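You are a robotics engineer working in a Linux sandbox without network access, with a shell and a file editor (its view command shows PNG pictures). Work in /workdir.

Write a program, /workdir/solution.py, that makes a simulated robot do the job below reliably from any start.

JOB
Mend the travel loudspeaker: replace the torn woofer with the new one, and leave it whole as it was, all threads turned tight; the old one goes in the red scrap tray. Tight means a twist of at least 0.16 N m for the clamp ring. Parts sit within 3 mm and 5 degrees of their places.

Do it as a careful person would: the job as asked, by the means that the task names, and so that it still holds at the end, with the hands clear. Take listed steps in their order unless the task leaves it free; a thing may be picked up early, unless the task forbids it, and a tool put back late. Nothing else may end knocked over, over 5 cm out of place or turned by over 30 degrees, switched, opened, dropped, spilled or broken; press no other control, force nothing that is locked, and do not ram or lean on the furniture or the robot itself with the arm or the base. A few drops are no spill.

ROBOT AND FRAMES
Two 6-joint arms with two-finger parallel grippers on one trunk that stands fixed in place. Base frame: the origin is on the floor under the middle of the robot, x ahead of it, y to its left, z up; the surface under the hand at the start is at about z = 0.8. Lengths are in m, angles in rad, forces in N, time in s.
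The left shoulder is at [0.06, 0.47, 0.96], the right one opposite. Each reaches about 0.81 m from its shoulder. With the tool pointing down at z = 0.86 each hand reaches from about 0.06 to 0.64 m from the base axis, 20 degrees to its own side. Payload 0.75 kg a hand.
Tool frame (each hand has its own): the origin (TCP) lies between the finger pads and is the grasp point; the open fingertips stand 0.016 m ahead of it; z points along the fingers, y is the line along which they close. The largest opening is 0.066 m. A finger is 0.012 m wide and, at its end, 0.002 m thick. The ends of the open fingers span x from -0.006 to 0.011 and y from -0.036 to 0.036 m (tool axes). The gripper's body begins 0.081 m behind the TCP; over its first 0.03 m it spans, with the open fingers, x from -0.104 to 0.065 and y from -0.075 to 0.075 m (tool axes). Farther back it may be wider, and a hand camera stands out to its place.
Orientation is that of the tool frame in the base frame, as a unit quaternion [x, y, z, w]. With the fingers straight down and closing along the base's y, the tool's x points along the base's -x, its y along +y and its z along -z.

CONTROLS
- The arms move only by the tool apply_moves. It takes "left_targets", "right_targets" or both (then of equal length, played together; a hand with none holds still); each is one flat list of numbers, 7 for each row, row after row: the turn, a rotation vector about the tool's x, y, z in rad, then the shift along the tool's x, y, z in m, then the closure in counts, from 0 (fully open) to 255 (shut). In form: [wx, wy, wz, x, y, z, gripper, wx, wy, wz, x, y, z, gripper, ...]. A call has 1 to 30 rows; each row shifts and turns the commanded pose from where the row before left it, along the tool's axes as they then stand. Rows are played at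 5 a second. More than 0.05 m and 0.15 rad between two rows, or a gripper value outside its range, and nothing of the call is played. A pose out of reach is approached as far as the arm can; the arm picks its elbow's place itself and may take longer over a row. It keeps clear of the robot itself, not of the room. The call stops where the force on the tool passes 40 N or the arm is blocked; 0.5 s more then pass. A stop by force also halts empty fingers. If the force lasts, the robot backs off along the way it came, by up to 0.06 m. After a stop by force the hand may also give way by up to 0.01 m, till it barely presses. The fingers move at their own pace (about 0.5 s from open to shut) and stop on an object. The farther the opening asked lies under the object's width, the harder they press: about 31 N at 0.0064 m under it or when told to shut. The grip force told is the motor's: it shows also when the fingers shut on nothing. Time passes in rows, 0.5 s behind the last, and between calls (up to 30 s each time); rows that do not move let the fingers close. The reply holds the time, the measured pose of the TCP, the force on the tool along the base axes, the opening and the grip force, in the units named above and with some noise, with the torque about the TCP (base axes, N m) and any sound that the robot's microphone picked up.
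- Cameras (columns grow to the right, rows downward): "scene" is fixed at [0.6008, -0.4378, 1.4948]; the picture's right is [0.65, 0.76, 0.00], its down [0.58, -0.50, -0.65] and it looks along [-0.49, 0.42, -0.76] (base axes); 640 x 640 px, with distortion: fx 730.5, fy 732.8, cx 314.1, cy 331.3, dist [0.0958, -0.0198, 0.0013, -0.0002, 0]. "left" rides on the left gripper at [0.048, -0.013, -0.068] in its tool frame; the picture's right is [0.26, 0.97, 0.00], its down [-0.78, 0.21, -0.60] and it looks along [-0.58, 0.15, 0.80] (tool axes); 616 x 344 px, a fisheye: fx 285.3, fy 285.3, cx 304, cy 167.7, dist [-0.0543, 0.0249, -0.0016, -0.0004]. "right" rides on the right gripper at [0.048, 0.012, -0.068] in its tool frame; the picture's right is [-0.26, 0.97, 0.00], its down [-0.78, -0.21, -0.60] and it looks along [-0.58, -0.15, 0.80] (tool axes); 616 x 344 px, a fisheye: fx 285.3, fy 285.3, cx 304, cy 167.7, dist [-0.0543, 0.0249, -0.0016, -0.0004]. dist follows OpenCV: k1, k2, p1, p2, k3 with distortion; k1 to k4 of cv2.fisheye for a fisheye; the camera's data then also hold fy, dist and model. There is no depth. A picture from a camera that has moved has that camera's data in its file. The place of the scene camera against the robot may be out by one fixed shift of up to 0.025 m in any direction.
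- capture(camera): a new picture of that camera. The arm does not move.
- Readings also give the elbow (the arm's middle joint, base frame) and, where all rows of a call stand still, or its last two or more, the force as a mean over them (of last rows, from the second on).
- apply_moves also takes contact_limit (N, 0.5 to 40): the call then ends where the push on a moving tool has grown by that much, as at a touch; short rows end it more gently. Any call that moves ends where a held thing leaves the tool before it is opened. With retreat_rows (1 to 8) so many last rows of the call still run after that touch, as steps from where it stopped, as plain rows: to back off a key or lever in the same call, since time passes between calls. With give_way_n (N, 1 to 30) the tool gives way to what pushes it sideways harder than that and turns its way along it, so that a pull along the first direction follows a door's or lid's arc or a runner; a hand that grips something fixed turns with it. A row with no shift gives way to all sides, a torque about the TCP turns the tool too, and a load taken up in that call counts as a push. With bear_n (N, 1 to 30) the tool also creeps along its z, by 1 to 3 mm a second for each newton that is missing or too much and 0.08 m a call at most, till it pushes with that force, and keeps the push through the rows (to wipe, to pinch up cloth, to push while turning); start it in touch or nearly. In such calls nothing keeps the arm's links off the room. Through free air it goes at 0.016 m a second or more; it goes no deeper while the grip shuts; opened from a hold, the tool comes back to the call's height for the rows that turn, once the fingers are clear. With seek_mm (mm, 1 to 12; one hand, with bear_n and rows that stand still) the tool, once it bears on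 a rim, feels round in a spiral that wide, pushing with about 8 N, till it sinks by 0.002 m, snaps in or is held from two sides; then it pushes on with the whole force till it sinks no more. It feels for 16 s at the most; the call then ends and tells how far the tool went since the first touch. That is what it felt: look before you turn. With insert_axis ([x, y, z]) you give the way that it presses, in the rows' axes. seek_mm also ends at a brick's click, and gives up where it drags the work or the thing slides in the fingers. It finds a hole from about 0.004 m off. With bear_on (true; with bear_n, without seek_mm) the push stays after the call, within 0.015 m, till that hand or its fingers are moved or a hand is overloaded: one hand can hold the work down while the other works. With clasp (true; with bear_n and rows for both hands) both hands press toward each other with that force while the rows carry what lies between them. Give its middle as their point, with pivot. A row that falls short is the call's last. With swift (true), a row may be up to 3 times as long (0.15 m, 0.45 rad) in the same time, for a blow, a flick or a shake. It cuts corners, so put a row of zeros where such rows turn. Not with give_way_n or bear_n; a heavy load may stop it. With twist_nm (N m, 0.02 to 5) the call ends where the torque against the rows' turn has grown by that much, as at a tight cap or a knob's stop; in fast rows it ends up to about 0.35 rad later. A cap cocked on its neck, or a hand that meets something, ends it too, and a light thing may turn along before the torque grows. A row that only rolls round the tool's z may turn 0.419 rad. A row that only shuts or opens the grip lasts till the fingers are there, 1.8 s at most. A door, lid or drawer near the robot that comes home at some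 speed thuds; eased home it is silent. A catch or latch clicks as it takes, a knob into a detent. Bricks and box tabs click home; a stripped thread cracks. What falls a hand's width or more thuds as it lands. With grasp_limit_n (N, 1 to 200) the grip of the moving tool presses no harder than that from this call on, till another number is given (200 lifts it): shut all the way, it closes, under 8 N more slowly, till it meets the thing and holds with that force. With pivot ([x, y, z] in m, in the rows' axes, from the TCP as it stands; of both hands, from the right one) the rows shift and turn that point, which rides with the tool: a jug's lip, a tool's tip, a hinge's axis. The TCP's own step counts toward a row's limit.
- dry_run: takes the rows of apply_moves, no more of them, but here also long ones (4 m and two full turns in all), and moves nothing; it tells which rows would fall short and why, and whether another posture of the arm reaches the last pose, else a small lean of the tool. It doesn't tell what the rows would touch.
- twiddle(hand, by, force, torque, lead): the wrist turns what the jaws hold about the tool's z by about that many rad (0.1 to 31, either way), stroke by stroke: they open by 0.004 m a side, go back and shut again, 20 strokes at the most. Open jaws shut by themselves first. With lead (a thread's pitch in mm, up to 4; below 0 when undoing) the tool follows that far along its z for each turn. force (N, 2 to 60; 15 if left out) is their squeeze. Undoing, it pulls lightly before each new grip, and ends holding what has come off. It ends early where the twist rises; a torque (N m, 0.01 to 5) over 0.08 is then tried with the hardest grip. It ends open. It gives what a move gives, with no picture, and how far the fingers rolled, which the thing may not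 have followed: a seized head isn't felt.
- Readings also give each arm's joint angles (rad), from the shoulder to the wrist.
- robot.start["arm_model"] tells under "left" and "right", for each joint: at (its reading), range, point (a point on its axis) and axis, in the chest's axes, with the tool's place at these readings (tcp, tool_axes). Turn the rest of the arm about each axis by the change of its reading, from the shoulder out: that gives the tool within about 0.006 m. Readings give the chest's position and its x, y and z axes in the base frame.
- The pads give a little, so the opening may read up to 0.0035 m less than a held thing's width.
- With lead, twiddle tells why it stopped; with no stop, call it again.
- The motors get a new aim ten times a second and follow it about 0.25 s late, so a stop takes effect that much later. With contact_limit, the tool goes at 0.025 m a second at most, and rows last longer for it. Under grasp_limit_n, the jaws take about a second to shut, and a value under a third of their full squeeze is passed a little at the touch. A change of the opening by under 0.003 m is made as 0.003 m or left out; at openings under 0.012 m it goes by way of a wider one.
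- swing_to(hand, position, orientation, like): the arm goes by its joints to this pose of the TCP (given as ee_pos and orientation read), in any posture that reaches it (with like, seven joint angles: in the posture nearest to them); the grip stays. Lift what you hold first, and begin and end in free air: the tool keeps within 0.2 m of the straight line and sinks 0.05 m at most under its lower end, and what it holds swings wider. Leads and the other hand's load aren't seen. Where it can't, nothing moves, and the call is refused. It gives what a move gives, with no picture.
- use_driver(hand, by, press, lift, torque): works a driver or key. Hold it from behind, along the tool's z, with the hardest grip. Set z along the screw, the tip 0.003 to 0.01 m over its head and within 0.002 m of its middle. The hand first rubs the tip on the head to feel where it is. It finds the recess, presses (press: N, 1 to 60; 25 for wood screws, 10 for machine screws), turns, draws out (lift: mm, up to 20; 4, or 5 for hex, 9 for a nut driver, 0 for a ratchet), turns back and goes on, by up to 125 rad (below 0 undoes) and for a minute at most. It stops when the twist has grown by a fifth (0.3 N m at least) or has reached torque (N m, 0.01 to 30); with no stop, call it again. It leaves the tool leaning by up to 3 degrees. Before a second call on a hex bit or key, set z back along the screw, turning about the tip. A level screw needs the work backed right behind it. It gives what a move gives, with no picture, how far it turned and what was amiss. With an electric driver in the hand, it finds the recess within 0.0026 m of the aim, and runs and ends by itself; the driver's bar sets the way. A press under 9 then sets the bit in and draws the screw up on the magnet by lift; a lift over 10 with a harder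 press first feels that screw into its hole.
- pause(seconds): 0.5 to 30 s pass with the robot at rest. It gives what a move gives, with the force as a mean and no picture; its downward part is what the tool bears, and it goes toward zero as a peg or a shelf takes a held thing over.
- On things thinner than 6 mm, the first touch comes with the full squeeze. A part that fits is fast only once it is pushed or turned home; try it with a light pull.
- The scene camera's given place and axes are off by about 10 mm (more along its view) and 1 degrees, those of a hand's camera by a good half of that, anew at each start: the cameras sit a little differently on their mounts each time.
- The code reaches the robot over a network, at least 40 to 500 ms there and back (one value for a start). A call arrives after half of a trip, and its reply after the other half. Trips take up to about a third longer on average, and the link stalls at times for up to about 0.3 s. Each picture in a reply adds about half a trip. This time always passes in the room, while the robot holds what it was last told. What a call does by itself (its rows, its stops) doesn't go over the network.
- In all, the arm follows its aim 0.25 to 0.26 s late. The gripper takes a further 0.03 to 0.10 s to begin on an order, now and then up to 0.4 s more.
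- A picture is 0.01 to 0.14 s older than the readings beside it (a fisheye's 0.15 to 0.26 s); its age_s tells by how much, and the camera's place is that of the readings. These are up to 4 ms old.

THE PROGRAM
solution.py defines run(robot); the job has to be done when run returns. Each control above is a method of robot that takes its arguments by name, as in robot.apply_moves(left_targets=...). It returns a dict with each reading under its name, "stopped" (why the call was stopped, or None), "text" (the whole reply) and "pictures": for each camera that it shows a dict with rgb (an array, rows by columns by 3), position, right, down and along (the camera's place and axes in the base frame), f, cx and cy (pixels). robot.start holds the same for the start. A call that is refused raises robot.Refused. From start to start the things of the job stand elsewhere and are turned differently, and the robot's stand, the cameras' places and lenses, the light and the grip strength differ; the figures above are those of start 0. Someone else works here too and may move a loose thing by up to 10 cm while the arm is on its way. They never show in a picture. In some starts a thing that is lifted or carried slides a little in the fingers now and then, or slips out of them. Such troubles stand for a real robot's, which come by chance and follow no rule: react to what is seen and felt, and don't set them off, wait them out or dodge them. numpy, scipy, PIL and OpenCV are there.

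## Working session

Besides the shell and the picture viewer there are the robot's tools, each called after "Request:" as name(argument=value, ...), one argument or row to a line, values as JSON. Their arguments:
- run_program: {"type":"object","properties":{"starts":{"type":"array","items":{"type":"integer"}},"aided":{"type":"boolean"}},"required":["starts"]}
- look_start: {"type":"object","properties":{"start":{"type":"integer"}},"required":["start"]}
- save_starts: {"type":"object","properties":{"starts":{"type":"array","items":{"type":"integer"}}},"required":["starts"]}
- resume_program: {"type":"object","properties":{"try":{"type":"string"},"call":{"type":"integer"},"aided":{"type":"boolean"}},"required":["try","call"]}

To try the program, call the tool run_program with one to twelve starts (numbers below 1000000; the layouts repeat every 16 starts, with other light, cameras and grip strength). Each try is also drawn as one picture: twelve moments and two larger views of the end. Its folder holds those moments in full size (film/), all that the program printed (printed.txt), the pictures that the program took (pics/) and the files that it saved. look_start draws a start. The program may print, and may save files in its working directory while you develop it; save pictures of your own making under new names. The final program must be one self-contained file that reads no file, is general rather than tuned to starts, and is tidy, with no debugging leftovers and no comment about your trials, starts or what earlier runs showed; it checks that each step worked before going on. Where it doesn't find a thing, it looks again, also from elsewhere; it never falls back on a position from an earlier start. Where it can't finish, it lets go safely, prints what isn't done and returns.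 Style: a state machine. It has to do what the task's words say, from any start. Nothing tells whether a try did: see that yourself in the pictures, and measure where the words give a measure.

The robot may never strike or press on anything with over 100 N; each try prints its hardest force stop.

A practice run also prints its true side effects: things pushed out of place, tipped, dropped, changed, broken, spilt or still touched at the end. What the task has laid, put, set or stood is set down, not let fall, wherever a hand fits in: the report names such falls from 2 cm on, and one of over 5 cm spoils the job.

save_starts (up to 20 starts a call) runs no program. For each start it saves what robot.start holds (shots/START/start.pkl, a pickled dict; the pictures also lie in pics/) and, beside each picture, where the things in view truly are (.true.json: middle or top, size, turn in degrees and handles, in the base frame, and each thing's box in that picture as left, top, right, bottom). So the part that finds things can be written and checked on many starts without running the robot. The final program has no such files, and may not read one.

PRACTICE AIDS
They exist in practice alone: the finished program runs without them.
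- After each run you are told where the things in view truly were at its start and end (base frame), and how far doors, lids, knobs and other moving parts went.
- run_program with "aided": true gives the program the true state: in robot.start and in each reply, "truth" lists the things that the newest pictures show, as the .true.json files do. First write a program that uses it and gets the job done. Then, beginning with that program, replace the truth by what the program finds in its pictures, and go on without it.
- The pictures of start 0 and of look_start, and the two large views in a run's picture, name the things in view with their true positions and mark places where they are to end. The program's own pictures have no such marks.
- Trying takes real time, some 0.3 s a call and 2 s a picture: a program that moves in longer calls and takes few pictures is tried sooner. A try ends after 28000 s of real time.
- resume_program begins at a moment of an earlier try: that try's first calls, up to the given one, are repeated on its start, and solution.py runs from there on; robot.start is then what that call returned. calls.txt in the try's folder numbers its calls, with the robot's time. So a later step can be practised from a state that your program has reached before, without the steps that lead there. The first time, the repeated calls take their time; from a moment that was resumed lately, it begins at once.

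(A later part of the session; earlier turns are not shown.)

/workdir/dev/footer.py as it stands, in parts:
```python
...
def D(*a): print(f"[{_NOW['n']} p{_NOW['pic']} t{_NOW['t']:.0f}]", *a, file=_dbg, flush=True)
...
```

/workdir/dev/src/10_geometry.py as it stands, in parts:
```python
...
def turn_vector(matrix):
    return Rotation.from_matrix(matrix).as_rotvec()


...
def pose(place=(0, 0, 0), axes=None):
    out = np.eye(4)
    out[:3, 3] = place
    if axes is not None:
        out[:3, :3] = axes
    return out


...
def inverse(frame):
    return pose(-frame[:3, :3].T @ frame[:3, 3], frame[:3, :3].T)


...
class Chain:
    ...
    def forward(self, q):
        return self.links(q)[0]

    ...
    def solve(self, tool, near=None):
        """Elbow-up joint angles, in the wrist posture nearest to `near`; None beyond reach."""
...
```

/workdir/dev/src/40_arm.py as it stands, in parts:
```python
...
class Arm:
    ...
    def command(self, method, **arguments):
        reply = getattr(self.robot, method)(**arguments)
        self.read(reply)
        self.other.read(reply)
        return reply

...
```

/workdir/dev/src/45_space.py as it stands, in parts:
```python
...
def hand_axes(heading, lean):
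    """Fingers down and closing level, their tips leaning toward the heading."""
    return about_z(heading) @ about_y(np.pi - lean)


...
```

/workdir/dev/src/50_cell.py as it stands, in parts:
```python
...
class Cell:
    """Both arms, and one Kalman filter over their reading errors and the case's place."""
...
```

```bash
cd /workdir; cat dev/src/45_space.py dev/src/50_cell.py dev/exp_common.py dev/e5.py dev/footer.py dev/build.sh dev/lab.py dev/mont.py; ls runs/006_start12 runs/006_start12/*/
```

```text
# ---------------------------------------------------------------- room for the hands

def hand_balls(opening, camera):
    """Balls (x, y, z, radius) that cover the hand, in the tool frame; the fingertips' come last."""
    half = opening / 2
    body = [(0, -0.05, -0.105, 0.032), (0, 0, -0.105, 0.036), (0, 0.05, -0.105, 0.032), (0, 0, -0.155, 0.04),
            (0, 0, -0.205, 0.042), (-0.075, 0, -0.12, 0.038), (camera[0] + 0.006, camera[1], camera[2] - 0.008, 0.018)]
    finger = [(0.002, 0.016, -0.058, 0.027), (0.002, 0.009, -0.027, 0.016), (0.003, 0.004, -0.006, 0.009),
              (0.0037, 0.001, 0.011, 0.005)]
    return np.array(body + [(x, side * (half + y), z, r) for x, y, z, r in finger for side in (-1, 1)])


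def arm_balls(arm, q, opening):
    tool, points, _ = arm.chain.links(q + arm.error[:6])
    balls = hand_balls(opening, arm.mount[:3, 3])
    links = np.r_[np.linspace(points[1], points[2], 5), np.linspace(points[2], points[3], 6)[1:-1]]
    centres = np.r_[links, apply(tool, balls[:, :3])] + arm.error[6:]
    return np.c_[centres, np.r_[np.full(len(links), 0.045), balls[:, 3]]]


def ball_gap(first, second):
    """The least gap between two sets of balls; either may be a stack of sets."""
    offsets = first[..., :, None, :] - second[..., None, :, :]
    radii = first[..., :, None, 3] + second[..., None, :, 3]
    return (np.linalg.norm(offsets[..., :3], axis=-1) - radii).min((-1, -2))


def block_gap(balls, frame, low, high):
    """The least gap between the balls and a box with the corners low and high in that frame."""
    local = apply(inverse(frame), balls[:, :3])
    return (np.linalg.norm(local - np.clip(local, low, high), axis=1) - balls[:, 3]).min()


def hand_axes(heading, lean):
    """Fingers down and closing level, their tips leaning toward the heading."""
    return about_z(heading) @ about_y(np.pi - lean)


def posture_ok(q, margin=0.1):
    return joint_room(q) > margin and q[2] > 0.196 + 0.3 and q[4] > 0.3 and abs(q[3]) < 1.5


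# ---------------------------------------------------------------- the two arms at the bench

PARKED = np.array([0.0, -0.35, 2.0, 0.0, 1.3, 0.0])
FREE_HEIGHT = TABLE + 0.085         # above everything on the near part of the bench
TIP = np.array([0.0037, 0.0, 0.016])
ERROR_SPREAD = np.r_[np.radians([2.5, 1.0, 1.5, 3.5, 3.5, 3.0]), 0.004, 0.004, 0.003]


class Cell:
    """Both arms, and one Kalman filter over their reading errors and the case's place."""

    def __init__(self, robot):
        self.robot = robot
        self.left, self.right = self.arms = [Arm(robot, name, robot.start) for name in ("left", "right")]
        self.left.other, self.right.other = self.right, self.left
        self.case = None
        self.doubt = np.diag(np.r_[ERROR_SPREAD, ERROR_SPREAD, 0.02, 0.02, 0.05] ** 2)

    def case_may_have_moved(self, distance=0.02):
        self.doubt[18:, 18:] += np.diag([distance, distance, distance * 8]) ** 2

    def learn(self, arm, seen):
        """Take in a sighting of the case; returns the case's pose as that arm now places it."""
        in_tool = inverse(arm.tool()) @ seen.frame
        first = 9 * self.arms.index(arm)
        rows = np.zeros((6, 21))
        rows[:, first:first + 6] = -arm.chain.jacobian(arm.q + arm.error[:6], seen.frame[:3, 3])
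        rows[:3, first + 6:first + 9] = -np.eye(3)
        rows[[0, 1, 5], [18, 19, 20]] = 1
        noise = seen.covariance + np.diag(spread(0.0005, 0.0005, 0.2, 0.25) ** 2)
        self.doubt[first:first + 9, first:first + 9] += np.diag((0.03 * ERROR_SPREAD) ** 2)
        miss = gap(seen.frame, self.case)
        if miss @ np.linalg.solve(rows @ self.doubt @ rows.T + noise, miss) > 30:
            self.case_may_have_moved(0.05)
        total = rows @ self.doubt @ rows.T + noise
        if miss @ np.linalg.solve(total, miss) < 40:
            gain = self.doubt @ rows.T @ np.linalg.inv(total)
            change = gain @ miss
            self.doubt = self.doubt - gain @ rows @ self.doubt
            self.left.error, self.right.error = self.left.error + change[:9], self.right.error + change[9:18]
            self.case = nudge(self.case, np.array([*change[18:20], 0, 0, 0, change[20]]))
        return arm.tool() @ in_tool

    def route(self, arm, goal, below=0.0):
        """A way through the joints that stays as high as its ends; `below` is what hangs under the hand."""
        def lowest(q):
            balls = arm_balls(arm, q, arm.opening)
            return (balls[:, 2] - balls[:, 3]).min()

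        way = gap(arm.tool(goal), arm.tool())
        count = int(max(abs(goal - arm.q).max() / 0.11, np.linalg.norm(way[:3]) / 0.03)) + 1
        floor = min(lowest(arm.q), lowest(goal), FREE_HEIGHT + below)
        path = np.linspace(arm.q, goal, count + 1)[1:]
        for q in path[:-1]:
            for _ in range(3):
                q[1] -= max(0.0, floor - lowest(q)) / 0.4
        return list(path)

    def arms_gap(self, arm, path):
        other = arm_balls(arm.other, arm.other.q, arm.other.opening)
        return ball_gap(np.array([arm_balls(arm, q, arm.opening) for q in path]), other).min()

    def travel(self, arm, goal, below=0.0, make_room=True):
        """Through free air to these joint readings; the other arm makes room if it has to."""
        path = self.route(arm, goal, below)
        if self.arms_gap(arm, path) < (0.03 if make_room else 0.0):
            if not make_room:
                raise Trouble("the hands are in each other's way")
            self.park(arm.other)
        reply = arm.follow(path, rest=1)
        if reply["stopped"] or abs(arm.q - goal).max() > 0.12:
            raise Trouble(f"the {arm.name} arm did not get through: {reply['stopped']}")

    def rise(self, arm, height=FREE_HEIGHT):
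        """Bring the fingertips up to that height, drawing the hand in where the arm is stretched."""
        tool = arm.tool()
        missing = height - apply(tool, TIP)[2]
        inward = unit((arm.chain.shoulder - tool[:3, 3]) * [1, 1, 0])
        for share in (0, 0.25, 0.5, 1) if missing > 0.004 else ():
            path = arm.line(shifted(tool, (Z + inward * share) * missing))
            if path is not None and path[-1][2] > 0.196 + 0.2 * (share < 1):
                arm.follow(path)
                return

    def park(self, arm):
        goal = np.r_[PARKED[:5], np.clip(arm.q[5], -1.5, 1.5)]
        if abs(arm.q - goal).max() > 0.1:
            self.rise(arm)
            drawn_in = np.r_[arm.q[0], goal[1:]]
            ways = [self.route(arm, goal), self.route(arm, drawn_in) + list(np.linspace(drawn_in, goal, 10)[1:])]
            arm.follow(max(ways, key=lambda way: min(self.arms_gap(arm, way), 0.03)))

    def viewpoints(self, arm, point, distance):
        """Joint readings at which the camera sees the point between the fingertips, with how steeply."""
        camera = arm.mount[:3, 3]
        sight = unit(TIP + X * 0.008 - camera)
        for heading, lean in grid(np.radians(np.arange(0, 360, 20)), np.radians([-35, -20, -5, 10, 25, 40])):
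            axes = hand_axes(heading, lean)
            q = arm.joints_for(pose(point - axes @ (camera + sight * distance), axes))
            if posture_ok(q, 0.15):
                balls = arm_balls(arm, q, WIDEST)
                if (balls[:, 2] - balls[:, 3]).min() > FREE_HEIGHT:
                    yield q, np.arccos(-(axes @ sight)[2])

    def go_and_look(self, arm, point, distance, unlike=()):
        """Look at the point from nearby, from a posture that differs from those in `unlike`."""
        def cost(choice):
            q, slant = choice
            same = sum(max(0.0, 1 - np.linalg.norm((q - used) * [1, 1, 1, 1.2, 1.2, 0.6])) for used in unlike)
            return slant ** 2 + 0.25 * abs(q - arm.q).max() + 0.1 * abs(q[3]) + 3 * same

        for farther in (1.0, 1.25, 1.6, 2.0):
            choices = list(self.viewpoints(arm, point, distance * farther))
            if choices:
                self.rise(arm)
                self.travel(arm, min(choices, key=cost)[0])
                return arm.look()
        return None

    def sight_case(self, arm, view, grille_on=False, screens=(), reach=0.0):
        """Measure the case in this view; returns its pose as that arm places it, or None."""
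        start, deviation = self.case, spread(0.004, 0.003, 1.0, 3)
        if reach:
            start, deviation = search_case(view, start, reach, min(reach, 0.024), 8 * reach, screens), spread(0.01, 0.01, 4, 6)
        seen = fit_outline(view, start, case_outline(screens), deviation)
        if not seen or seen.support < 45 or seen.share < 0.4:
            return None
        grille = see_grille(view, seen.frame @ pose(Z * GRILLE_SEAT), 0.012) if grille_on else None
        if grille:
            foot = grille.frame @ pose(-Z * GRILLE_SEAT)
            foot = foot @ flat_pose(0, 0, 0, yaw_of(inverse(foot) @ seen.frame))
            tilt = np.degrees(np.sqrt(grille.covariance[3, 3] + grille.covariance[4, 4]))
            firm = fit_outline(view, foot, case_outline(screens), spread(0.0003, 0.0003, tilt, 3), (3.5, 2.5))
            if firm and firm.support > 0.8 * seen.support:
                seen = firm
        return self.learn(arm, seen)


PAD = np.array([0.003, 0.0, 0.007])
def survey(c):
    c.case = find_case(View(c.robot.start['pictures']['scene'])).frame
    c.case = flat_pose(*c.case[:2, 3], TABLE, yaw_of(c.case))
    for arm in c.arms:
        views = []; used = []; pics = [c.robot.start['pictures'][arm.name]]
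        for d in (0.22, 0.19, 0.17):
            c.go_and_look(arm, apply(c.case, CASE_MIDDLE + Z * 0.04), d, used); used.append(arm.q.copy())
            pics.append(arm.picture())
            if len(used) == 1:
                arm.mount = find_mount(pics, arm.stated_mount, arm.opening); D('mount', gap(arm.mount, arm.stated_mount) * _U)
            v = View(pics[-1], arm.tool() @ arm.mount)
            r = c.sight_case(arm, v, True, reach=0.045 if len(used) == 1 else 0.015)
            if r is None: D('not seen')
def at(point, axes, local): return pose(point - axes @ local, axes)
def plan_pull(c, puller):
    holder = puller.other; top = apply(c.case, Z * 0.054); spot = apply(c.case, [0.046, 0.002, CASE_TOP]); A = []; B = []
    for heading, lean in grid(np.radians(np.arange(0, 360, 15)), np.radians([-60, -45, -30, -15, 0, 15, 30, 45, 60])):
        axes = hand_axes(heading, lean)
        q = puller.joints_for(at(top, axes, PAD))
        if abs(lean) < 0.8 and posture_ok(q) and posture_ok(puller.joints_for(at(top + Z * 0.04, axes, PAD))):
            A.append((axes, arm_balls(puller, q, WIDEST), lean ** 2 + 0.1 * abs(q[3]), heading, lean))
        q = holder.joints_for(at(spot, axes, TIP))
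        if posture_ok(q) and posture_ok(holder.joints_for(at(spot + Z * 0.04, axes, TIP))):
            b = arm_balls(holder, q, 0.0)
            if (b[:, 2] - b[:, 3]).min() > TABLE + 0.03 and block_gap(b[:-4], c.case, [-.035, -.031, 0], [.097, .031, .042]) > 0.002:
                B.append((axes, b, 0.5 * lean ** 2 + 0.1 * abs(q[3]), heading, lean))
    G = np.array([ball_gap(a[1], np.array([b[1] for b in B])) for a in A])
    cost = np.array([a[2] for a in A])[:, None] + np.array([b[2] for b in B]) + 60 * np.clip(0.022 - G, 0, None)
    i, j = np.unravel_index(cost.argmin(), cost.shape); D('plan', np.degrees(A[i][3:]), np.degrees(B[j][3:]), G[i, j] * 1e3, len(A), len(B))
    return A[i][0], B[j][0]
def st(arm, tag=''):
    D(tag, arm.name, arm.tool()[:3, 3] * 1e3, 'lag', (arm.q - arm.aim - arm.sag(arm.q)) * 1e3, 'F', arm.force, 'T', (arm.torque*100), 'w', round(arm.opening * 1e3, 1))
def run(robot):
    c = Cell(robot); survey(c); P, H = c.left, c.right
    a, b = plan_pull(c, P)
    c.travel(H, H.joints_for(at(apply(c.case, [0.046, 0.002, 0.09]), b, TIP)))
    S = c.sight_case(H, H.look(), True)
    S = c.case if S is None else S
    H.set_opening(0.0)
    H.settle(at(apply(S, [0.046, 0.002, CASE_TOP + 0.008]), b, TIP), 0.0015); st(H)
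    H.move(at(apply(S, [0.046, 0.002, CASE_TOP - 0.002]), b, TIP)); st(H)
    for i in range(4):
        H.play([H.aim + H.load_aim(-Z * 5)], rest=2); st(H, 'press')
    robot.capture(camera='scene'); D(TR())
    c.travel(P, P.joints_for(at(apply(c.case, Z * 0.09), a, PAD)), make_room=False)
    S = c.sight_case(P, P.look(), True)
    P.settle(at(apply(S, Z * 0.076), a, PAD), 0.001)
    S = c.sight_case(P, P.look(), True)
    P.settle(at(apply(S, Z * 0.054), a, PAD), 0.001); P.look()
    P.set_opening(0.0); st(P, 'shut'); P.look(); z0 = P.tool()[2, 3]
    for i in range(12):
        P.play([P.aim + P.load_aim(Z * 3)], rest=2); st(P, 'pull'); st(H); P.look(); D(TR())
        if P.tool()[2, 3] > z0 + 0.012: break
    P.move(shifted(P.tool(), Z * 0.03)); P.look(); robot.capture(camera='scene')


# ---- development logging only
import pickle as _pickle, time as _time, traceback as _tb
np.set_printoptions(precision=1, suppress=True, linewidth=220)
_U = np.array([1e3, 1e3, 1e3, 57.3, 57.3, 57.3])
_dbg = open('dbg.txt', 'w'); _LOG = []; _NOW = {'truth': {}, 'n': 0, 'pic': 0, 't': 0}
def D(*a): print(f"[{_NOW['n']} p{_NOW['pic']} t{_NOW['t']:.0f}]", *a, file=_dbg, flush=True)
def TR():
    T = _NOW['truth']
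    return ' | '.join(f"{n.split()[-1 if n[0] in 'trc' and 'woofer' not in n else 0]} {np.round(np.array(T[n]['centre']) * 1e3).astype(int)} y{T[n]['yaw']:.0f} t{T[n]['tilt']}" for n in ('travel loudspeaker', 'round grille', 'clamp ring', 'torn woofer', 'new woofer') if n in T)
class _Proxy:
    def __init__(s, r): s.r = r; s.start = r.start; s.Refused = r.Refused; s.note(r.start)
    def note(s, rep):
        if rep.get('truth'): _NOW['truth'] = {t['name']: t for t in rep['truth'] if 'centre' in t}
    def __getattr__(s, m):
        def call(**k):
            rep = getattr(s.r, m)(**k); _NOW['n'] += 1; s.note(rep); _NOW['t'] = rep.get('t', _NOW['t'])
            if m == 'capture': _NOW['pic'] += 1
            small = {a: b for a, b in rep.items() if a != 'pictures'}
            small['pictures'] = {c: {a: b for a, b in p.items() if a != 'rgb'} for c, p in rep.get('pictures', {}).items()}
            _LOG.append((m, k, small))
            odd = [l for l in rep['text'].split('\n') if not l.startswith(('left_', 'right_', 'chest', 't:', 'taken')) and 'joints allow' not in l]
            if odd: D('  >>', m, odd)
            return rep
        return call
_VIEWS = []
_look = Arm.look
def _look2(s):
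    v = _look(s); _VIEWS.append((_NOW['pic'], s.name, v.frame, s.tool(), s.opening, _NOW['truth'])); return v
Arm.look = _look2
_learn = Cell.learn
def _learn2(s, arm, seen):
    m = gap(seen.frame, s.case); r = _learn(s, arm, seen)
    D('learn', arm.name, seen.support, round(seen.share, 2), 'miss', m * _U, 'rest', gap(r, s.case) * _U, 'case', s.case[:2, 3] * 1e3, round(np.degrees(yaw_of(s.case)), 1), 'err', np.degrees(arm.error[:6]), arm.error[6:] * 1e3); return r
Cell.learn = _learn2
_settle = Arm.settle
def _settle2(s, tool, *a, **k):
    n = _NOW['n']; r = _settle(s, tool, *a, **k); D('settle', s.name, _NOW['n'] - n, r, gap(s.tool(), tool) * _U); return r
Arm.settle = _settle2
_run = run
def run(robot):
    try: _run(_Proxy(robot))
    except Exception: D(_tb.format_exc()); raise
    finally: _pickle.dump((_LOG, _VIEWS), open('log.pkl', 'wb'))
#!/bin/bash
# build.sh            -> final (no footer);  build.sh dbg -> with footer;  build.sh dev/eN.py -> experiment + footer
cd /workdir
if [ -z "$1" ]; then cat dev/src/*.py > solution.py
elif [ "$1" = dbg ]; then cat dev/src/*.py dev/footer.py > solution.py
else cat dev/src/*.py "$@" dev/footer.py > solution.py; fi
python3 -m py_compile solution.py
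# dev helpers for offline work: exec(open('dev/lab.py').read())
import pickle,glob,time,sys,json,os
for _f in sorted(glob.glob('/workdir/dev/src/*.py')): exec(compile(open(_f).read(),_f,'exec'))
sys.path.insert(0,'/workdir/dev')
from mont import mont
np.set_printoptions(precision=2,suppress=True,linewidth=200)
U=np.array([1e3,1e3,1e3,57.3,57.3,57.3])
def shot(s):
    st=pickle.load(open(f'/workdir/shots/{s}/start.pkl','rb'));d={}
    for c in ['scene','left','right']:
        for t in json.load(open(f'/workdir/shots/{s}/pics/000_{c}.true.json'))['things']: d.setdefault(t['name'],t)
    return st,d
def true_case(d):
    t=d['travel loudspeaker'];return flat_pose(*t['centre'][:2],.8,np.radians(t['yaw']))@pose(-CASE_MIDDLE)
def bgr(v): return np.ascontiguousarray(v.rgb[...,::-1].astype(np.uint8))
import sys,cv2,numpy as np,glob,os
def mont(ims,cols,out='/tmp/m.png'):
    h=max(i.shape[0] for i in ims);w=max(i.shape[1] for i in ims)
    rows=(len(ims)+cols-1)//cols
    M=np.zeros((rows*h,cols*w,3),np.uint8)
    for k,i in enumerate(ims): M[k//cols*h:k//cols*h+i.shape[0],k%cols*w:k%cols*w+i.shape[1]]=i
    cv2.imwrite(out,M)
if __name__=='__main__':
    cols=int(sys.argv[1]);sc=float(sys.argv[2]);ims=[]
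    for f in sys.argv[3:]:
        im=cv2.imread(f);im=cv2.resize(im,None,fx=sc,fy=sc,interpolation=cv2.INTER_AREA if sc<1 else cv2.INTER_CUBIC)
        cv2.putText(im,os.path.basename(f)[:-4],(4,14),0,0.5,(0,255,255),1);ims.append(im)
    mont(ims,cols)
runs/006_start12:
calls.txt
dbg.txt
film
film.png
log.pkl
pics
printed.txt
solution.py

runs/006_start12/film/:
00_0s.png
01_13s.png
02_22s.png
03_37s.png
04_43s.png
05_51s.png
06_58s.png
07_70s.png
08_76s.png
09_87s.png
10_93s.png
11_98s.png

runs/006_start12/pics/:
000_left.json
000_left.png
000_right.json
000_right.png
000_scene.json
000_scene.png
004_left.json
004_left.png
005_left.json
005_left.png
007_left.json
007_left.png
008_left.json
008_left.png
011_left.json
011_left.png
012_left.json
012_left.png
016_right.json
016_right.png
017_right.json
017_right.png
019_right.json
019_right.png
020_right.json
020_right.png
023_right.json
023_right.png
024_right.json
024_right.png
027_right.json
027_right.png
041_scene.json
041_scene.png
047_left.json
047_left.png
054_left.json
054_left.png
061_left.json
061_left.png
063_left.json
063_left.png
065_left.json
065_left.png
068_left.json
068_left.png
070_left.json
070_left.png
072_left.json
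072_left.png
074_left.json
074_left.png
077_left.json
077_left.png
079_left.json
079_left.png
081_left.json
081_left.png
083_left.json
083_left.png
086_left.json
086_left.png
088_left.json
088_left.png
090_left.json
090_left.png
092_left.json
092_left.png
093_scene.json
093_scene.png
```

```bash
cd /workdir; cat runs/006_start12/dbg.txt | cut -c1-260 | tail -70; cd runs/006_start12/pics; python3 ../../../dev/mont.py 2 1.3 054_left.png 063_left.png 083_left.png 092_left.png; python3 - <<'E'
import cv2
im=cv2.imread('093_scene.png'); cv2.imwrite('/tmp/s.png',cv2.resize(im[150:450,150:500],None,fx=3,fy=3,interpolation=cv2.INTER_CUBIC))
E
```

```text
[4 p2 t6] mount [ 7.2  0.8 -7.4 -0.5 -0.  -0.3]
[4 p2 t6] learn left 209 1.0 miss [16.5  7.4  1.4  1.5  2.   1.9] rest [-0.2 -0.1  0.3  0.   0.  -0. ] case [340.1   8.4] -82.9 err [-1.5 -0.  -0.1  0.8 -2.   1. ] [-0.7  0.3 -0.3]
[7 p4 t10] learn left 200 1.0 miss [-0.7  0.1  0.2 -0.4  0.4  0. ] rest [-0.2  0.1  0.1 -0.   0.1  0. ] case [344.   11.6] -83.4 err [-1.1  0.1 -0.5  1.  -1.5  1.8] [-0.8  0.2 -0.6]
[10 p6 t13] learn left 206 0.99 miss [ 0.4  0.   0.  -0.1  0.1  0. ] rest [ 0.1 -0.  -0.  -0.   0.1  0. ] case [344.4  12. ] -83.4 err [-1.1  0.1 -0.5  1.  -1.5  1.9] [-0.8  0.2 -0.7]
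[14 p8 t22] mount [-2.8 -2.4 -3.6 -0.3 -0.4  0. ]
[14 p8 t22] learn right 189 0.94 miss [-0.4 14.   2.5  1.7  0.3 -1.2] rest [ 0.  -0.1  0.2 -0.   0.  -0. ] case [345.   12.8] -83.4 err [-0.2 -0.1  0.1 -1.2  1.4 -0.9] [-0.  -0.4  0.1]
[17 p10 t25] learn right 175 0.89 miss [ 1.1 -0.9  0.9 -0.1 -0.4 -0.1] rest [ 0.1 -0.1  0.3 -0.1 -0.1  0. ] case [343.6  11.6] -83.6 err [-0.1 -0.3  0.2 -1.2  1.8 -0.6] [ 0.  -0.1 -1.9]
[20 p12 t32] learn right 201 0.96 miss [-0.4  0.6 -0.4  0.1 -0.  -0. ] rest [-0.   0.1 -0.1  0.  -0.  -0. ] case [343.5  11.2] -83.5 err [-0.2 -0.4  0.3 -1.2  1.9 -0.8] [ 0.1  0.2 -2.1]
[20 p12 t32] plan [135. -30.] [255. -30.] 23.56874866890929 114 130
[22 p13 t38] learn right 191 1.0 miss [ 0.5 -0.9 -0.2 -0.   0.1 -0.1] rest [ 0.1 -0.2  0.   0.   0.1 -0. ] case [343.8  11.4] -83.5 err [-0.1 -0.3  0.1 -1.3  2.  -0.7] [ 0.   0.2 -2.3]
[28 p13 t45] settle right 5 False [-0.1 -0.5 -2.3 -0.2  0.1 -0.2]
[28 p13 t45]  right [348.1 -45.6 859.7] lag [  4.3   4.8  -2.6 -13.5  -3.6  13.8] F [-0.7  0.2 -2.1] T [ 8. -5. -4.] w 0.0
[29 p13 t46]  right [348.5 -43.6 856.9] lag [  1.  -41.9 -14.3   9.1   3.6 -10.9] F [-1.8 -2.5  7.4] T [-9. 15.  9.] w 0.0
[30 p13 t47] press right [348.6 -43.5 856.5] lag [  2.8 -60.1 -18.7   6.5  -7.3   1.1] F [-2.4 -3.7 20.3] T [-4. 15.  5.] w 0.0
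[31 p13 t48] press right [348.6 -43.6 856.5] lag [  2.6 -78.4 -23.8  11.1 -13.7   0.5] F [-2.  -0.7 22.9] T [17. -8. -3.] w 0.0
[32 p13 t49] press right [348.5 -43.5 856.3] lag [  3.7 -97.  -28.4  12.6 -22.6   0.1] F [-1.2 -1.6 28.3] T [ 23. -16.  -4.] w 0.0
[33 p13 t51] press right [348.4 -43.7 856.3] lag [   2.5 -115.1  -34.2   21.6  -26.2   -4.5] F [-0.6  0.4 32.8] T [ 26. -17.  -5.] w 0.0
[34 p14 t51] loudspeaker [349 -16 824] y-83 t0 | grille [345  15 852] y-83 t0 | ring [345  15 851] y-83 t0 | torn [345  15 843] y-83 t0 | new [248  19 812] y157 t0
[38 p15 t66] learn left 126 0.63 miss [-0.5 -0.2 -0.6 -0.5  0.3 -0. ] rest [-0.1 -0.  -0.3 -0.3  0.2  0. ] case [345.2  11.5] -83.7 err [-1.   0.2 -0.6  1.1 -1.3  2.3] [-0.9 -0.7 -0.1]
[43 p15 t71] settle left 5 False [ 1.3 -0.5  1.6  0.2 -0.  -0.2]
[44 p16 t71] learn left 116 0.62 miss [-0.1  0.1 -0.2 -0.   0.1  0. ] rest [-0.   0.  -0.1 -0.   0.   0. ] case [345.3  11.5] -83.7 err [-1.   0.2 -0.7  1.1 -1.3  2.3] [-0.9 -0.7 -0.1]
[49 p16 t77] settle left 5 False [ 0.   1.9 -0.4  0.1  0.2  0.1]
[51 p17 t79] shut left [340.3  17.1 857.9] lag [  1.2 -41.3  -8.7  12.4   4.8  -6.1] F [-0.6  3.4  3.4] T [ -2. -18.  -8.] w 56.6
[53 p18 t80] pull left [340.3  17.  857.9] lag [  1.5 -29.8  -5.7   8.4   9.2  -0.1] F [-3.2  5.5  1. ] T [ 11. -20.   4.] w 56.6
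[53 p18 t80]  right [349.9 -43.7 856.2] lag [   1.3 -114.1  -35.7   24.7  -23.6   -4.7] F [-0.4 -1.5 37.2] T [20. -3. -5.] w 0.0
[54 p19 t80] loudspeaker [349 -16 824] y-83 t0 | grille [345  15 852] y-83 t0 | ring [345  15 851] y-83 t0 | torn [345  15 843] y-83 t0 | new [248  19 812] y157 t0
[55 p19 t82] pull left [340.2  17.  857.9] lag [  1.3 -18.6  -2.1   7.   13.4  -0.6] F [-2.5  5.5 -3.6] T [-2.  1. -6.] w 56.6
[55 p19 t82]  right [349.9 -43.7 856.2] lag [   1.3 -114.1  -35.7   24.7  -23.6   -4.7] F [-0.3 -2.  38.8] T [21. -1.  0.] w 0.0
[56 p20 t82] loudspeaker [349 -16 824] y-83 t0 | grille [345  15 852] y-83 t0 | ring [345  15 851] y-83 t0 | torn [345  15 843] y-83 t0 | new [248  19 812] y157 t0
[57 p20 t83] pull left [340.1  17.  857.9] lag [ 0.4 -6.8  0.4  8.2 20.  -3.4] F [-0.9  3.5 -9.4] T [ -8.   0. -13.] w 56.6
[57 p20 t83]  right [349.8 -43.6 856.2] lag [   1.7 -114.   -35.7   24.4  -23.7   -4.2] F [-1.1 -3.2 38.4] T [20. -3.  3.] w 0.0
[58 p21 t83] loudspeaker [349 -16 824] y-83 t0 | grille [345  15 852] y-83 t0 | ring [345  15 851] y-83 t0 | torn [345  15 843] y-83 t0 | new [248  19 812] y157 t0
[59 p21 t84] pull left [340.3  16.7 857.7] lag [ 0.6  5.   4.8  7.6 20.2 -4.5] F [-3.3  6.3 -3.9] T [35.  2. 13.] w 56.6
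[59 p21 t84]  right [350.  -43.8 856.2] lag [   1.  -114.1  -35.6   24.9  -23.5   -5.2] F [-0.3 -0.9 37.6] T [19.  0.  0.] w 0.0
[60 p22 t84] loudspeaker [349 -16 824] y-83 t0 | grille [345  15 852] y-83 t0 | ring [345  15 851] y-83 t0 | torn [345  15 843] y-83 t0 | new [248  19 812] y157 t0
[61 p22 t86]   >> apply_moves ['heard: pop']
[61 p22 t86] pull left [340.9  15.7 860.7] lag [ 2.2 11.4  7.8 -1.5 20.3  3.3] F [-5.1  9.7 -2.8] T [17.  9.  0.] w 56.6
[61 p22 t86]  right [350.1 -43.9 856.1] lag [   1.5 -114.   -35.8   20.1  -23.8   -0.9] F [-2.6 -0.4 37.8] T [23. -6. -4.] w 0.0
[62 p23 t86] loudspeaker [349 -16 824] y-83 t0 | grille [346  14 856] y-83 t0 | ring [345  15 851] y-83 t0 | torn [345  15 843] y-83 t0 | new [248  19 812] y157 t0
[63 p23 t87] pull left [340.9  15.3 861.7] lag [ 0.6 21.  11.7  5.8 24.  -9. ] F [-6.   9.8 -6.9] T [12.  9. -1.] w 56.6
[63 p23 t87]  right [350.1 -43.9 856.1] lag [   0.7 -114.   -35.5   25.5  -23.6   -6.1] F [-0.9 -2.3 39.3] T [19. -7. -3.] w 0.0
[64 p24 t87] loudspeaker [349 -16 824] y-83 t0 | grille [346  14 856] y-83 t1 | ring [346  15 851] y-83 t0 | torn [345  15 843] y-83 t0 | new [248  19 812] y157 t0
[65 p24 t89] pull left [341.5  15.1 862.9] lag [ -0.3  30.2  16.5  15.   25.5 -19.8] F [-6.9  9.  -9.4] T [14. 10.  8.] w 56.6
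[65 p24 t89]  right [350.4 -44.1 855.9] lag [  -0.2 -113.5  -35.5   26.6  -23.7   -7.9] F [ 0.7 -0.4 38.1] T [16.  0. -5.] w 0.0
[66 p25 t89] loudspeaker [350 -16 824] y-84 t0 | grille [347  14 858] y-82 t2 | ring [346  15 851] y-84 t0 | torn [346  15 844] y-83 t0 | new [248  19 812] y157 t0
[67 p25 t90] pull left [342.5  14.9 864.3] lag [  2.1  39.7  19.4   9.3  27.5 -16.4] F [-5.  10.5 -9.3] T [14. 12.  4.] w 56.6
[67 p25 t90]  right [350.8 -44.4 855.9] lag [  -0.4 -113.7  -35.5   22.2  -24.3   -3. ] F [ 0.5 -1.7 38.3] T [17.  2. -4.] w 0.0
[68 p26 t90] loudspeaker [350 -16 824] y-84 t0 | grille [348  14 859] y-82 t3 | ring [347  15 851] y-84 t0 | torn [347  14 844] y-84 t0 | new [248  19 812] y157 t0
[69 p26 t91] pull left [342.8  14.7 865.2] lag [  2.3  49.5  23.4  10.3  29.9 -12. ] F [ -5.3  12.1 -11.8] T [20.  6.  1.] w 56.6
[69 p26 t91]  right [351.2 -44.6 855.9] lag [  -1.4 -113.4  -35.9   22.9  -23.7   -4.4] F [ 1.2 -0.7 36.9] T [16. -2. -5.] w 0.0
[70 p27 t91] loudspeaker [351 -16 824] y-85 t0 | grille [348  14 860] y-82 t4 | ring [348  14 851] y-85 t0 | torn [348  14 844] y-84 t0 | new [248  19 812] y157 t0
[71 p27 t93]   >> apply_moves ['stops so far: 1, the hardest at 41 N', 'stopped in row 3 (right hand): the force on the tool passed its limit at 41 N (the readings are from after the stop); the commanded pose is now the measured one']
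[71 p27 t93] pull left [345.1  14.9 867.6] lag [ 0.  0. -0.  0.  0.  0.] F [ 0.8 -0.6  2.1] T [13.  0.  0.] w 56.6
[71 p27 t93]  right [350.2 -43.7 857.1] lag [   0.7 -115.8  -35.8   25.4  -23.3   -8.6] F [0.5 1.  0.3] T [-7.  7.  8.] w 0.0
[72 p28 t93] loudspeaker [353 -17 824] y-85 t0 | grille [350  13 862] y-82 t5 | ring [350  14 851] y-85 t0 | torn [349  14 843] y-84 t0 | new [248  19 812] y157 t0
[73 p28 t94]   >> apply_moves ['stops so far: 1, the hardest at 41 N']
[73 p28 t94] pull left [344.9  14.8 867.9] lag [-2.3 11.6  2.2  7.8  8.1 -9. ] F [-1.2  3.8 -1.8] T [-2.  1.  0.] w 56.6
[73 p28 t94]  right [350.4 -43.8 857. ] lag [   0.2 -115.5  -35.9   26.1  -23.2   -9.7] F [ 0.1 -0.2  0. ] T [-9.  3.  6.] w 0.0
[74 p29 t94] loudspeaker [353 -17 824] y-85 t0 | grille [350  13 862] y-82 t5 | ring [350  14 851] y-85 t0 | torn [349  14 843] y-84 t0 | new [248  19 812] y157 t0
[75 p29 t96]   >> apply_moves ['stops so far: 1, the hardest at 41 N']
[75 p29 t96] pull left [344.8  14.6 868.1] lag [-1.9 22.4  6.5  3.3 10.3 -6.2] F [-0.6  1.9 -1.9] T [ 3. -2.  5.] w 56.6
[75 p29 t96]  right [350.5 -43.9 856.9] lag [  -0.1 -115.3  -35.8   26.7  -23.4  -10.5] F [0.2 0.5 0.6] T [-4.  6.  2.] w 0.0
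[76 p30 t96] loudspeaker [353 -17 824] y-85 t0 | grille [350  13 863] y-82 t5 | ring [350  14 851] y-85 t0 | torn [349  14 844] y-84 t0 | new [248  19 812] y157 t0
[77 p30 t97]   >> apply_moves ['stops so far: 1, the hardest at 41 N']
```

View /tmp/m.png

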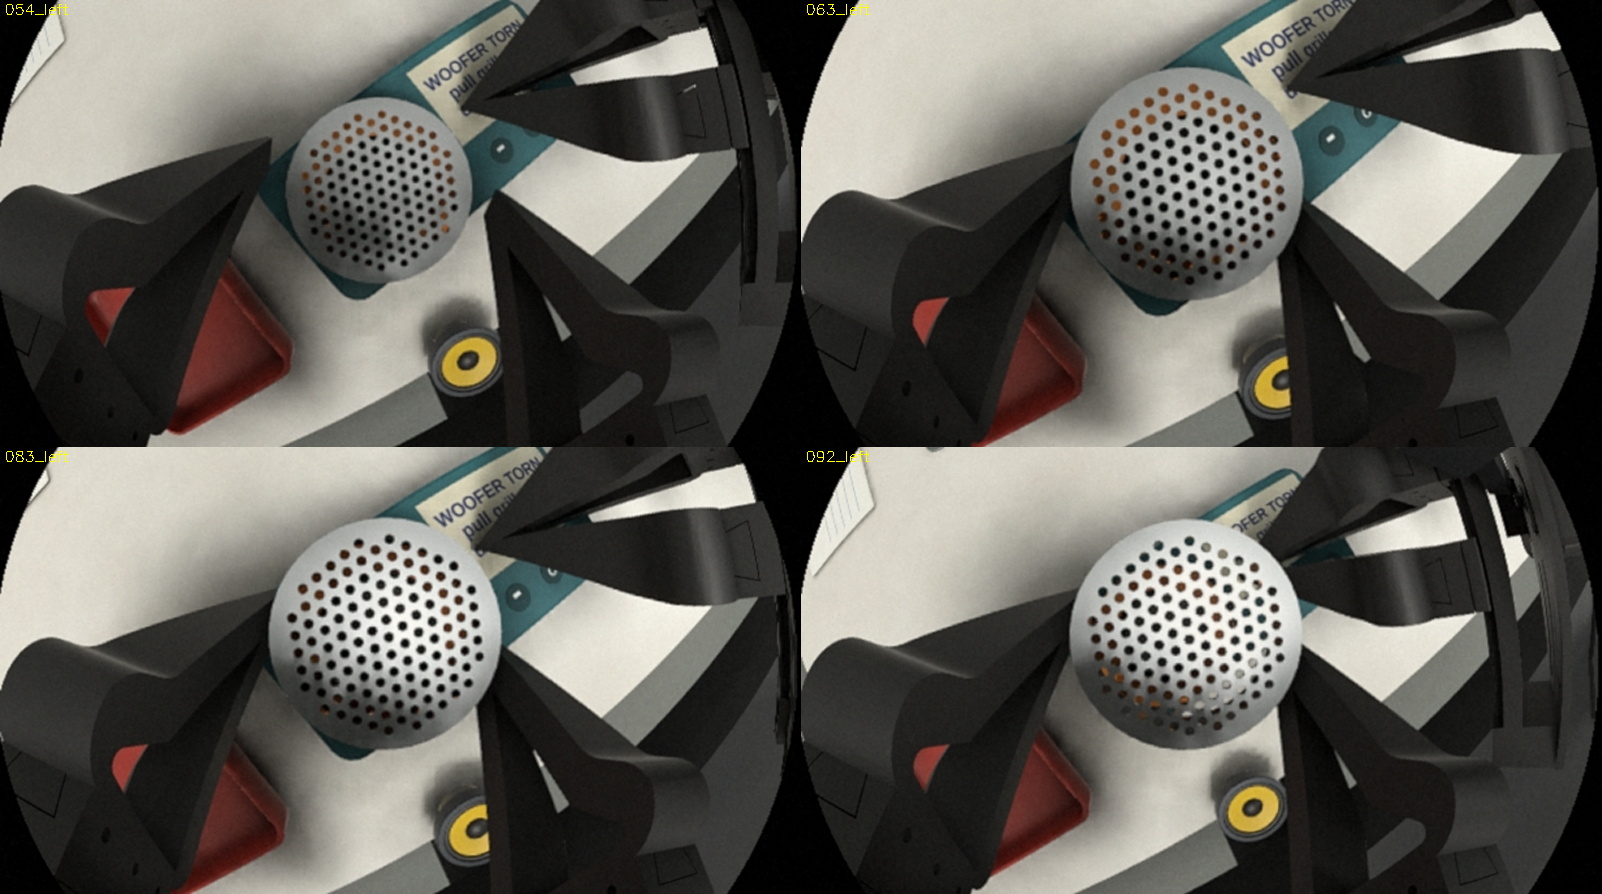

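View /tmp/s.png

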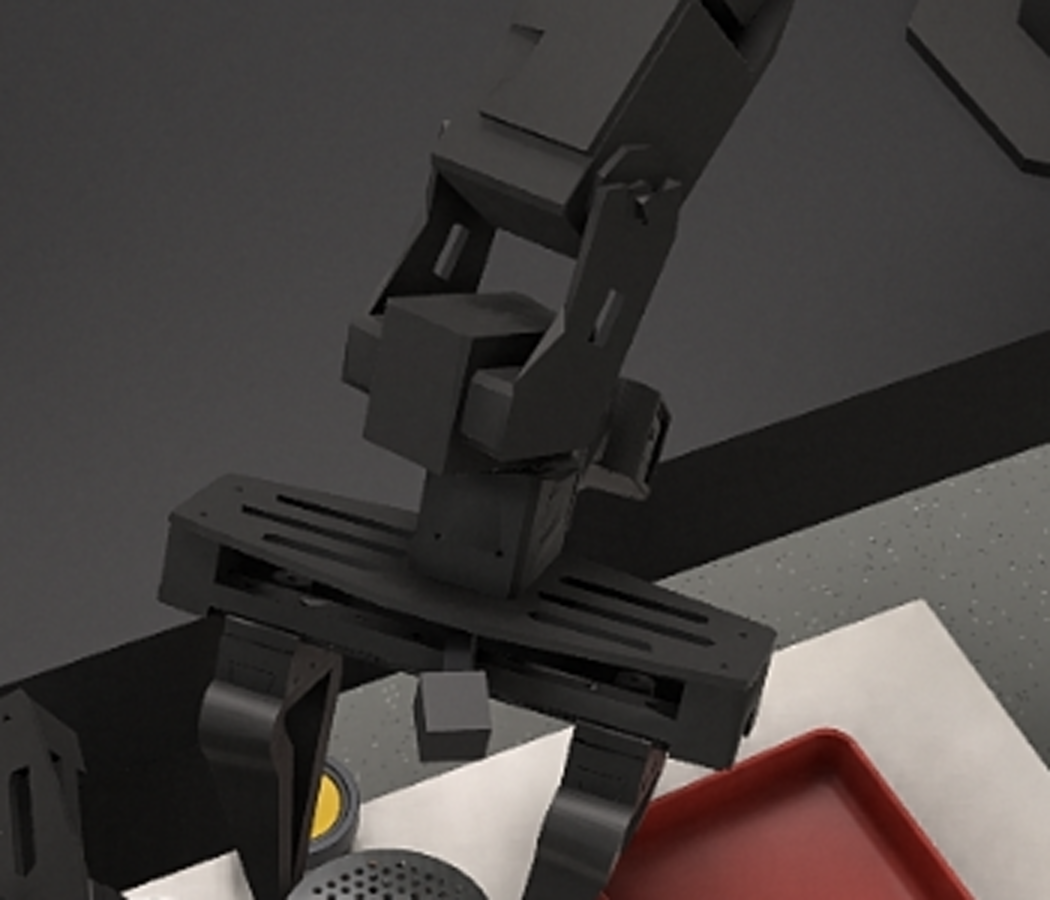

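```bash
cd /workdir
cat > dev/e6.py <<'E'
def run(robot):
    c = Cell(robot); A = c.right
    D(robot.dry_run(right_targets=[0,0,0,0,0,0,0])['text'])
    def lag(tag): D(tag, (A.q - A.aim) * 1e3, 'F', A.force)
    def raw(aim, rest=1):
        step = inverse(A.chain.forward(A.aim)) @ A.chain.forward(aim)
        rows = [[*turn_vector(step[:3, :3]), *step[:3, 3], 0]] + [[0]*7] * rest
        A.command('apply_moves', right_targets=np.ravel(rows).tolist()); A.aim = aim.copy()
    raw(A.aim); lag('zero')
    for j in range(6):
        for s in (1, -2, 1):
            raw(A.aim + np.eye(6)[j] * 0.035 * s); lag(f'start j{j} {s}')
    for P, hd in (((0.4, -0.15, 0.93), 0.5), ((0.25, -0.25, 0.93), -0.5)):
        q = A.chain.solve(pose(P, hand_axes(hd, 0.0))); T = A.chain.forward(q)
        like = np.insert(q * A.signs, 2, 0.0)
        r = A.command('swing_to', hand='right', position=T[:3, 3].tolist(), orientation=Rotation.from_matrix(T[:3, :3]).as_quat().tolist(), like=like.tolist())
        A.aim = q; lag('swung'); raw(A.aim); lag('zero')
        A.command('pause', seconds=5); lag('pause')
        for j in range(6):
            for s in (1, -2, 1):
                raw(A.aim + np.eye(6)[j] * 0.035 * s); lag(f'j{j} {s}')
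        A.command('pause', seconds=5); lag('pause')
        q0 = A.q.copy()
        for s in [-1] * 16 + [1] * 16:
            raw(A.aim + np.array([1, 4, 2, 2, 2, 2]) * 1e-3 * s, 0); D('small', s, (A.q - q0) * 1e3, (A.q - A.aim) * 1e3)
E
dev/build.sh dev/e6.py
```

```text
(no output)
```

Request:
run_program(
  starts=[12],
  aided=true,
)

```text
start 12: the program ran to its end; ended at 138 s after 128 calls; force stops 0; side effects: none; picture: runs/007_start12/film.png
truly, at the start (base frame, m): travel loudspeaker middle [0.349, -0.016, 0.824], turned -83.0 degrees; new woofer middle [0.248, 0.019, 0.812], turned 157.0 degrees; clamp ring middle [0.345, 0.015, 0.851], turned -83.0 degrees; round grille middle [0.345, 0.015, 0.852], turned -83.0 degrees; torn woofer middle [0.345, 0.015, 0.843], turned -83.0 degrees; red scrap tray top [0.34, 0.14, 0.804], turned -87.0 degrees; scrap tray middle [0.34, 0.14, 0.812], turned -87.0 degrees; index card middle [0.59, 0.165, 0.801], turned 0.0 degrees; rubber stamp middle [0.695, 0.135, 0.833], turned -90.0 degrees; fault note middle [0.66, 0.02, 0.802], turned -82.0 degrees; bottom cover middle [0.651, -0.1, 0.802], turned -88.0 degrees; ink pad middle [0.75, 0.195, 0.805], turned -90.0 degrees
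truly, at the end (base frame, m): travel loudspeaker middle [0.349, -0.016, 0.824], turned -83.0 degrees; new woofer middle [0.248, 0.019, 0.812], turned 157.0 degrees; clamp ring middle [0.345, 0.015, 0.851], turned -83.0 degrees; round grille middle [0.345, 0.015, 0.852], turned -83.0 degrees; torn woofer middle [0.345, 0.015, 0.843], turned -83.0 degrees; red scrap tray top [0.34, 0.14, 0.804], turned -87.0 degrees; scrap tray middle [0.34, 0.14, 0.812], turned -87.0 degrees; index card middle [0.59, 0.165, 0.801], turned 0.0 degrees; rubber stamp middle [0.695, 0.135, 0.833], turned -90.0 degrees; screw tray middle [0.6, -0.405, 0.804], turned -90.0 degrees; fault note middle [0.66, 0.02, 0.802], turned -82.0 degrees; battery link middle [0.624, -0.439, 0.804], turned -82.0 degrees; ink pad middle [0.75, 0.195, 0.805], turned -90.0 degrees; bottom cover middle [0.651, -0.1, 0.802], turned -88.0 degrees
```

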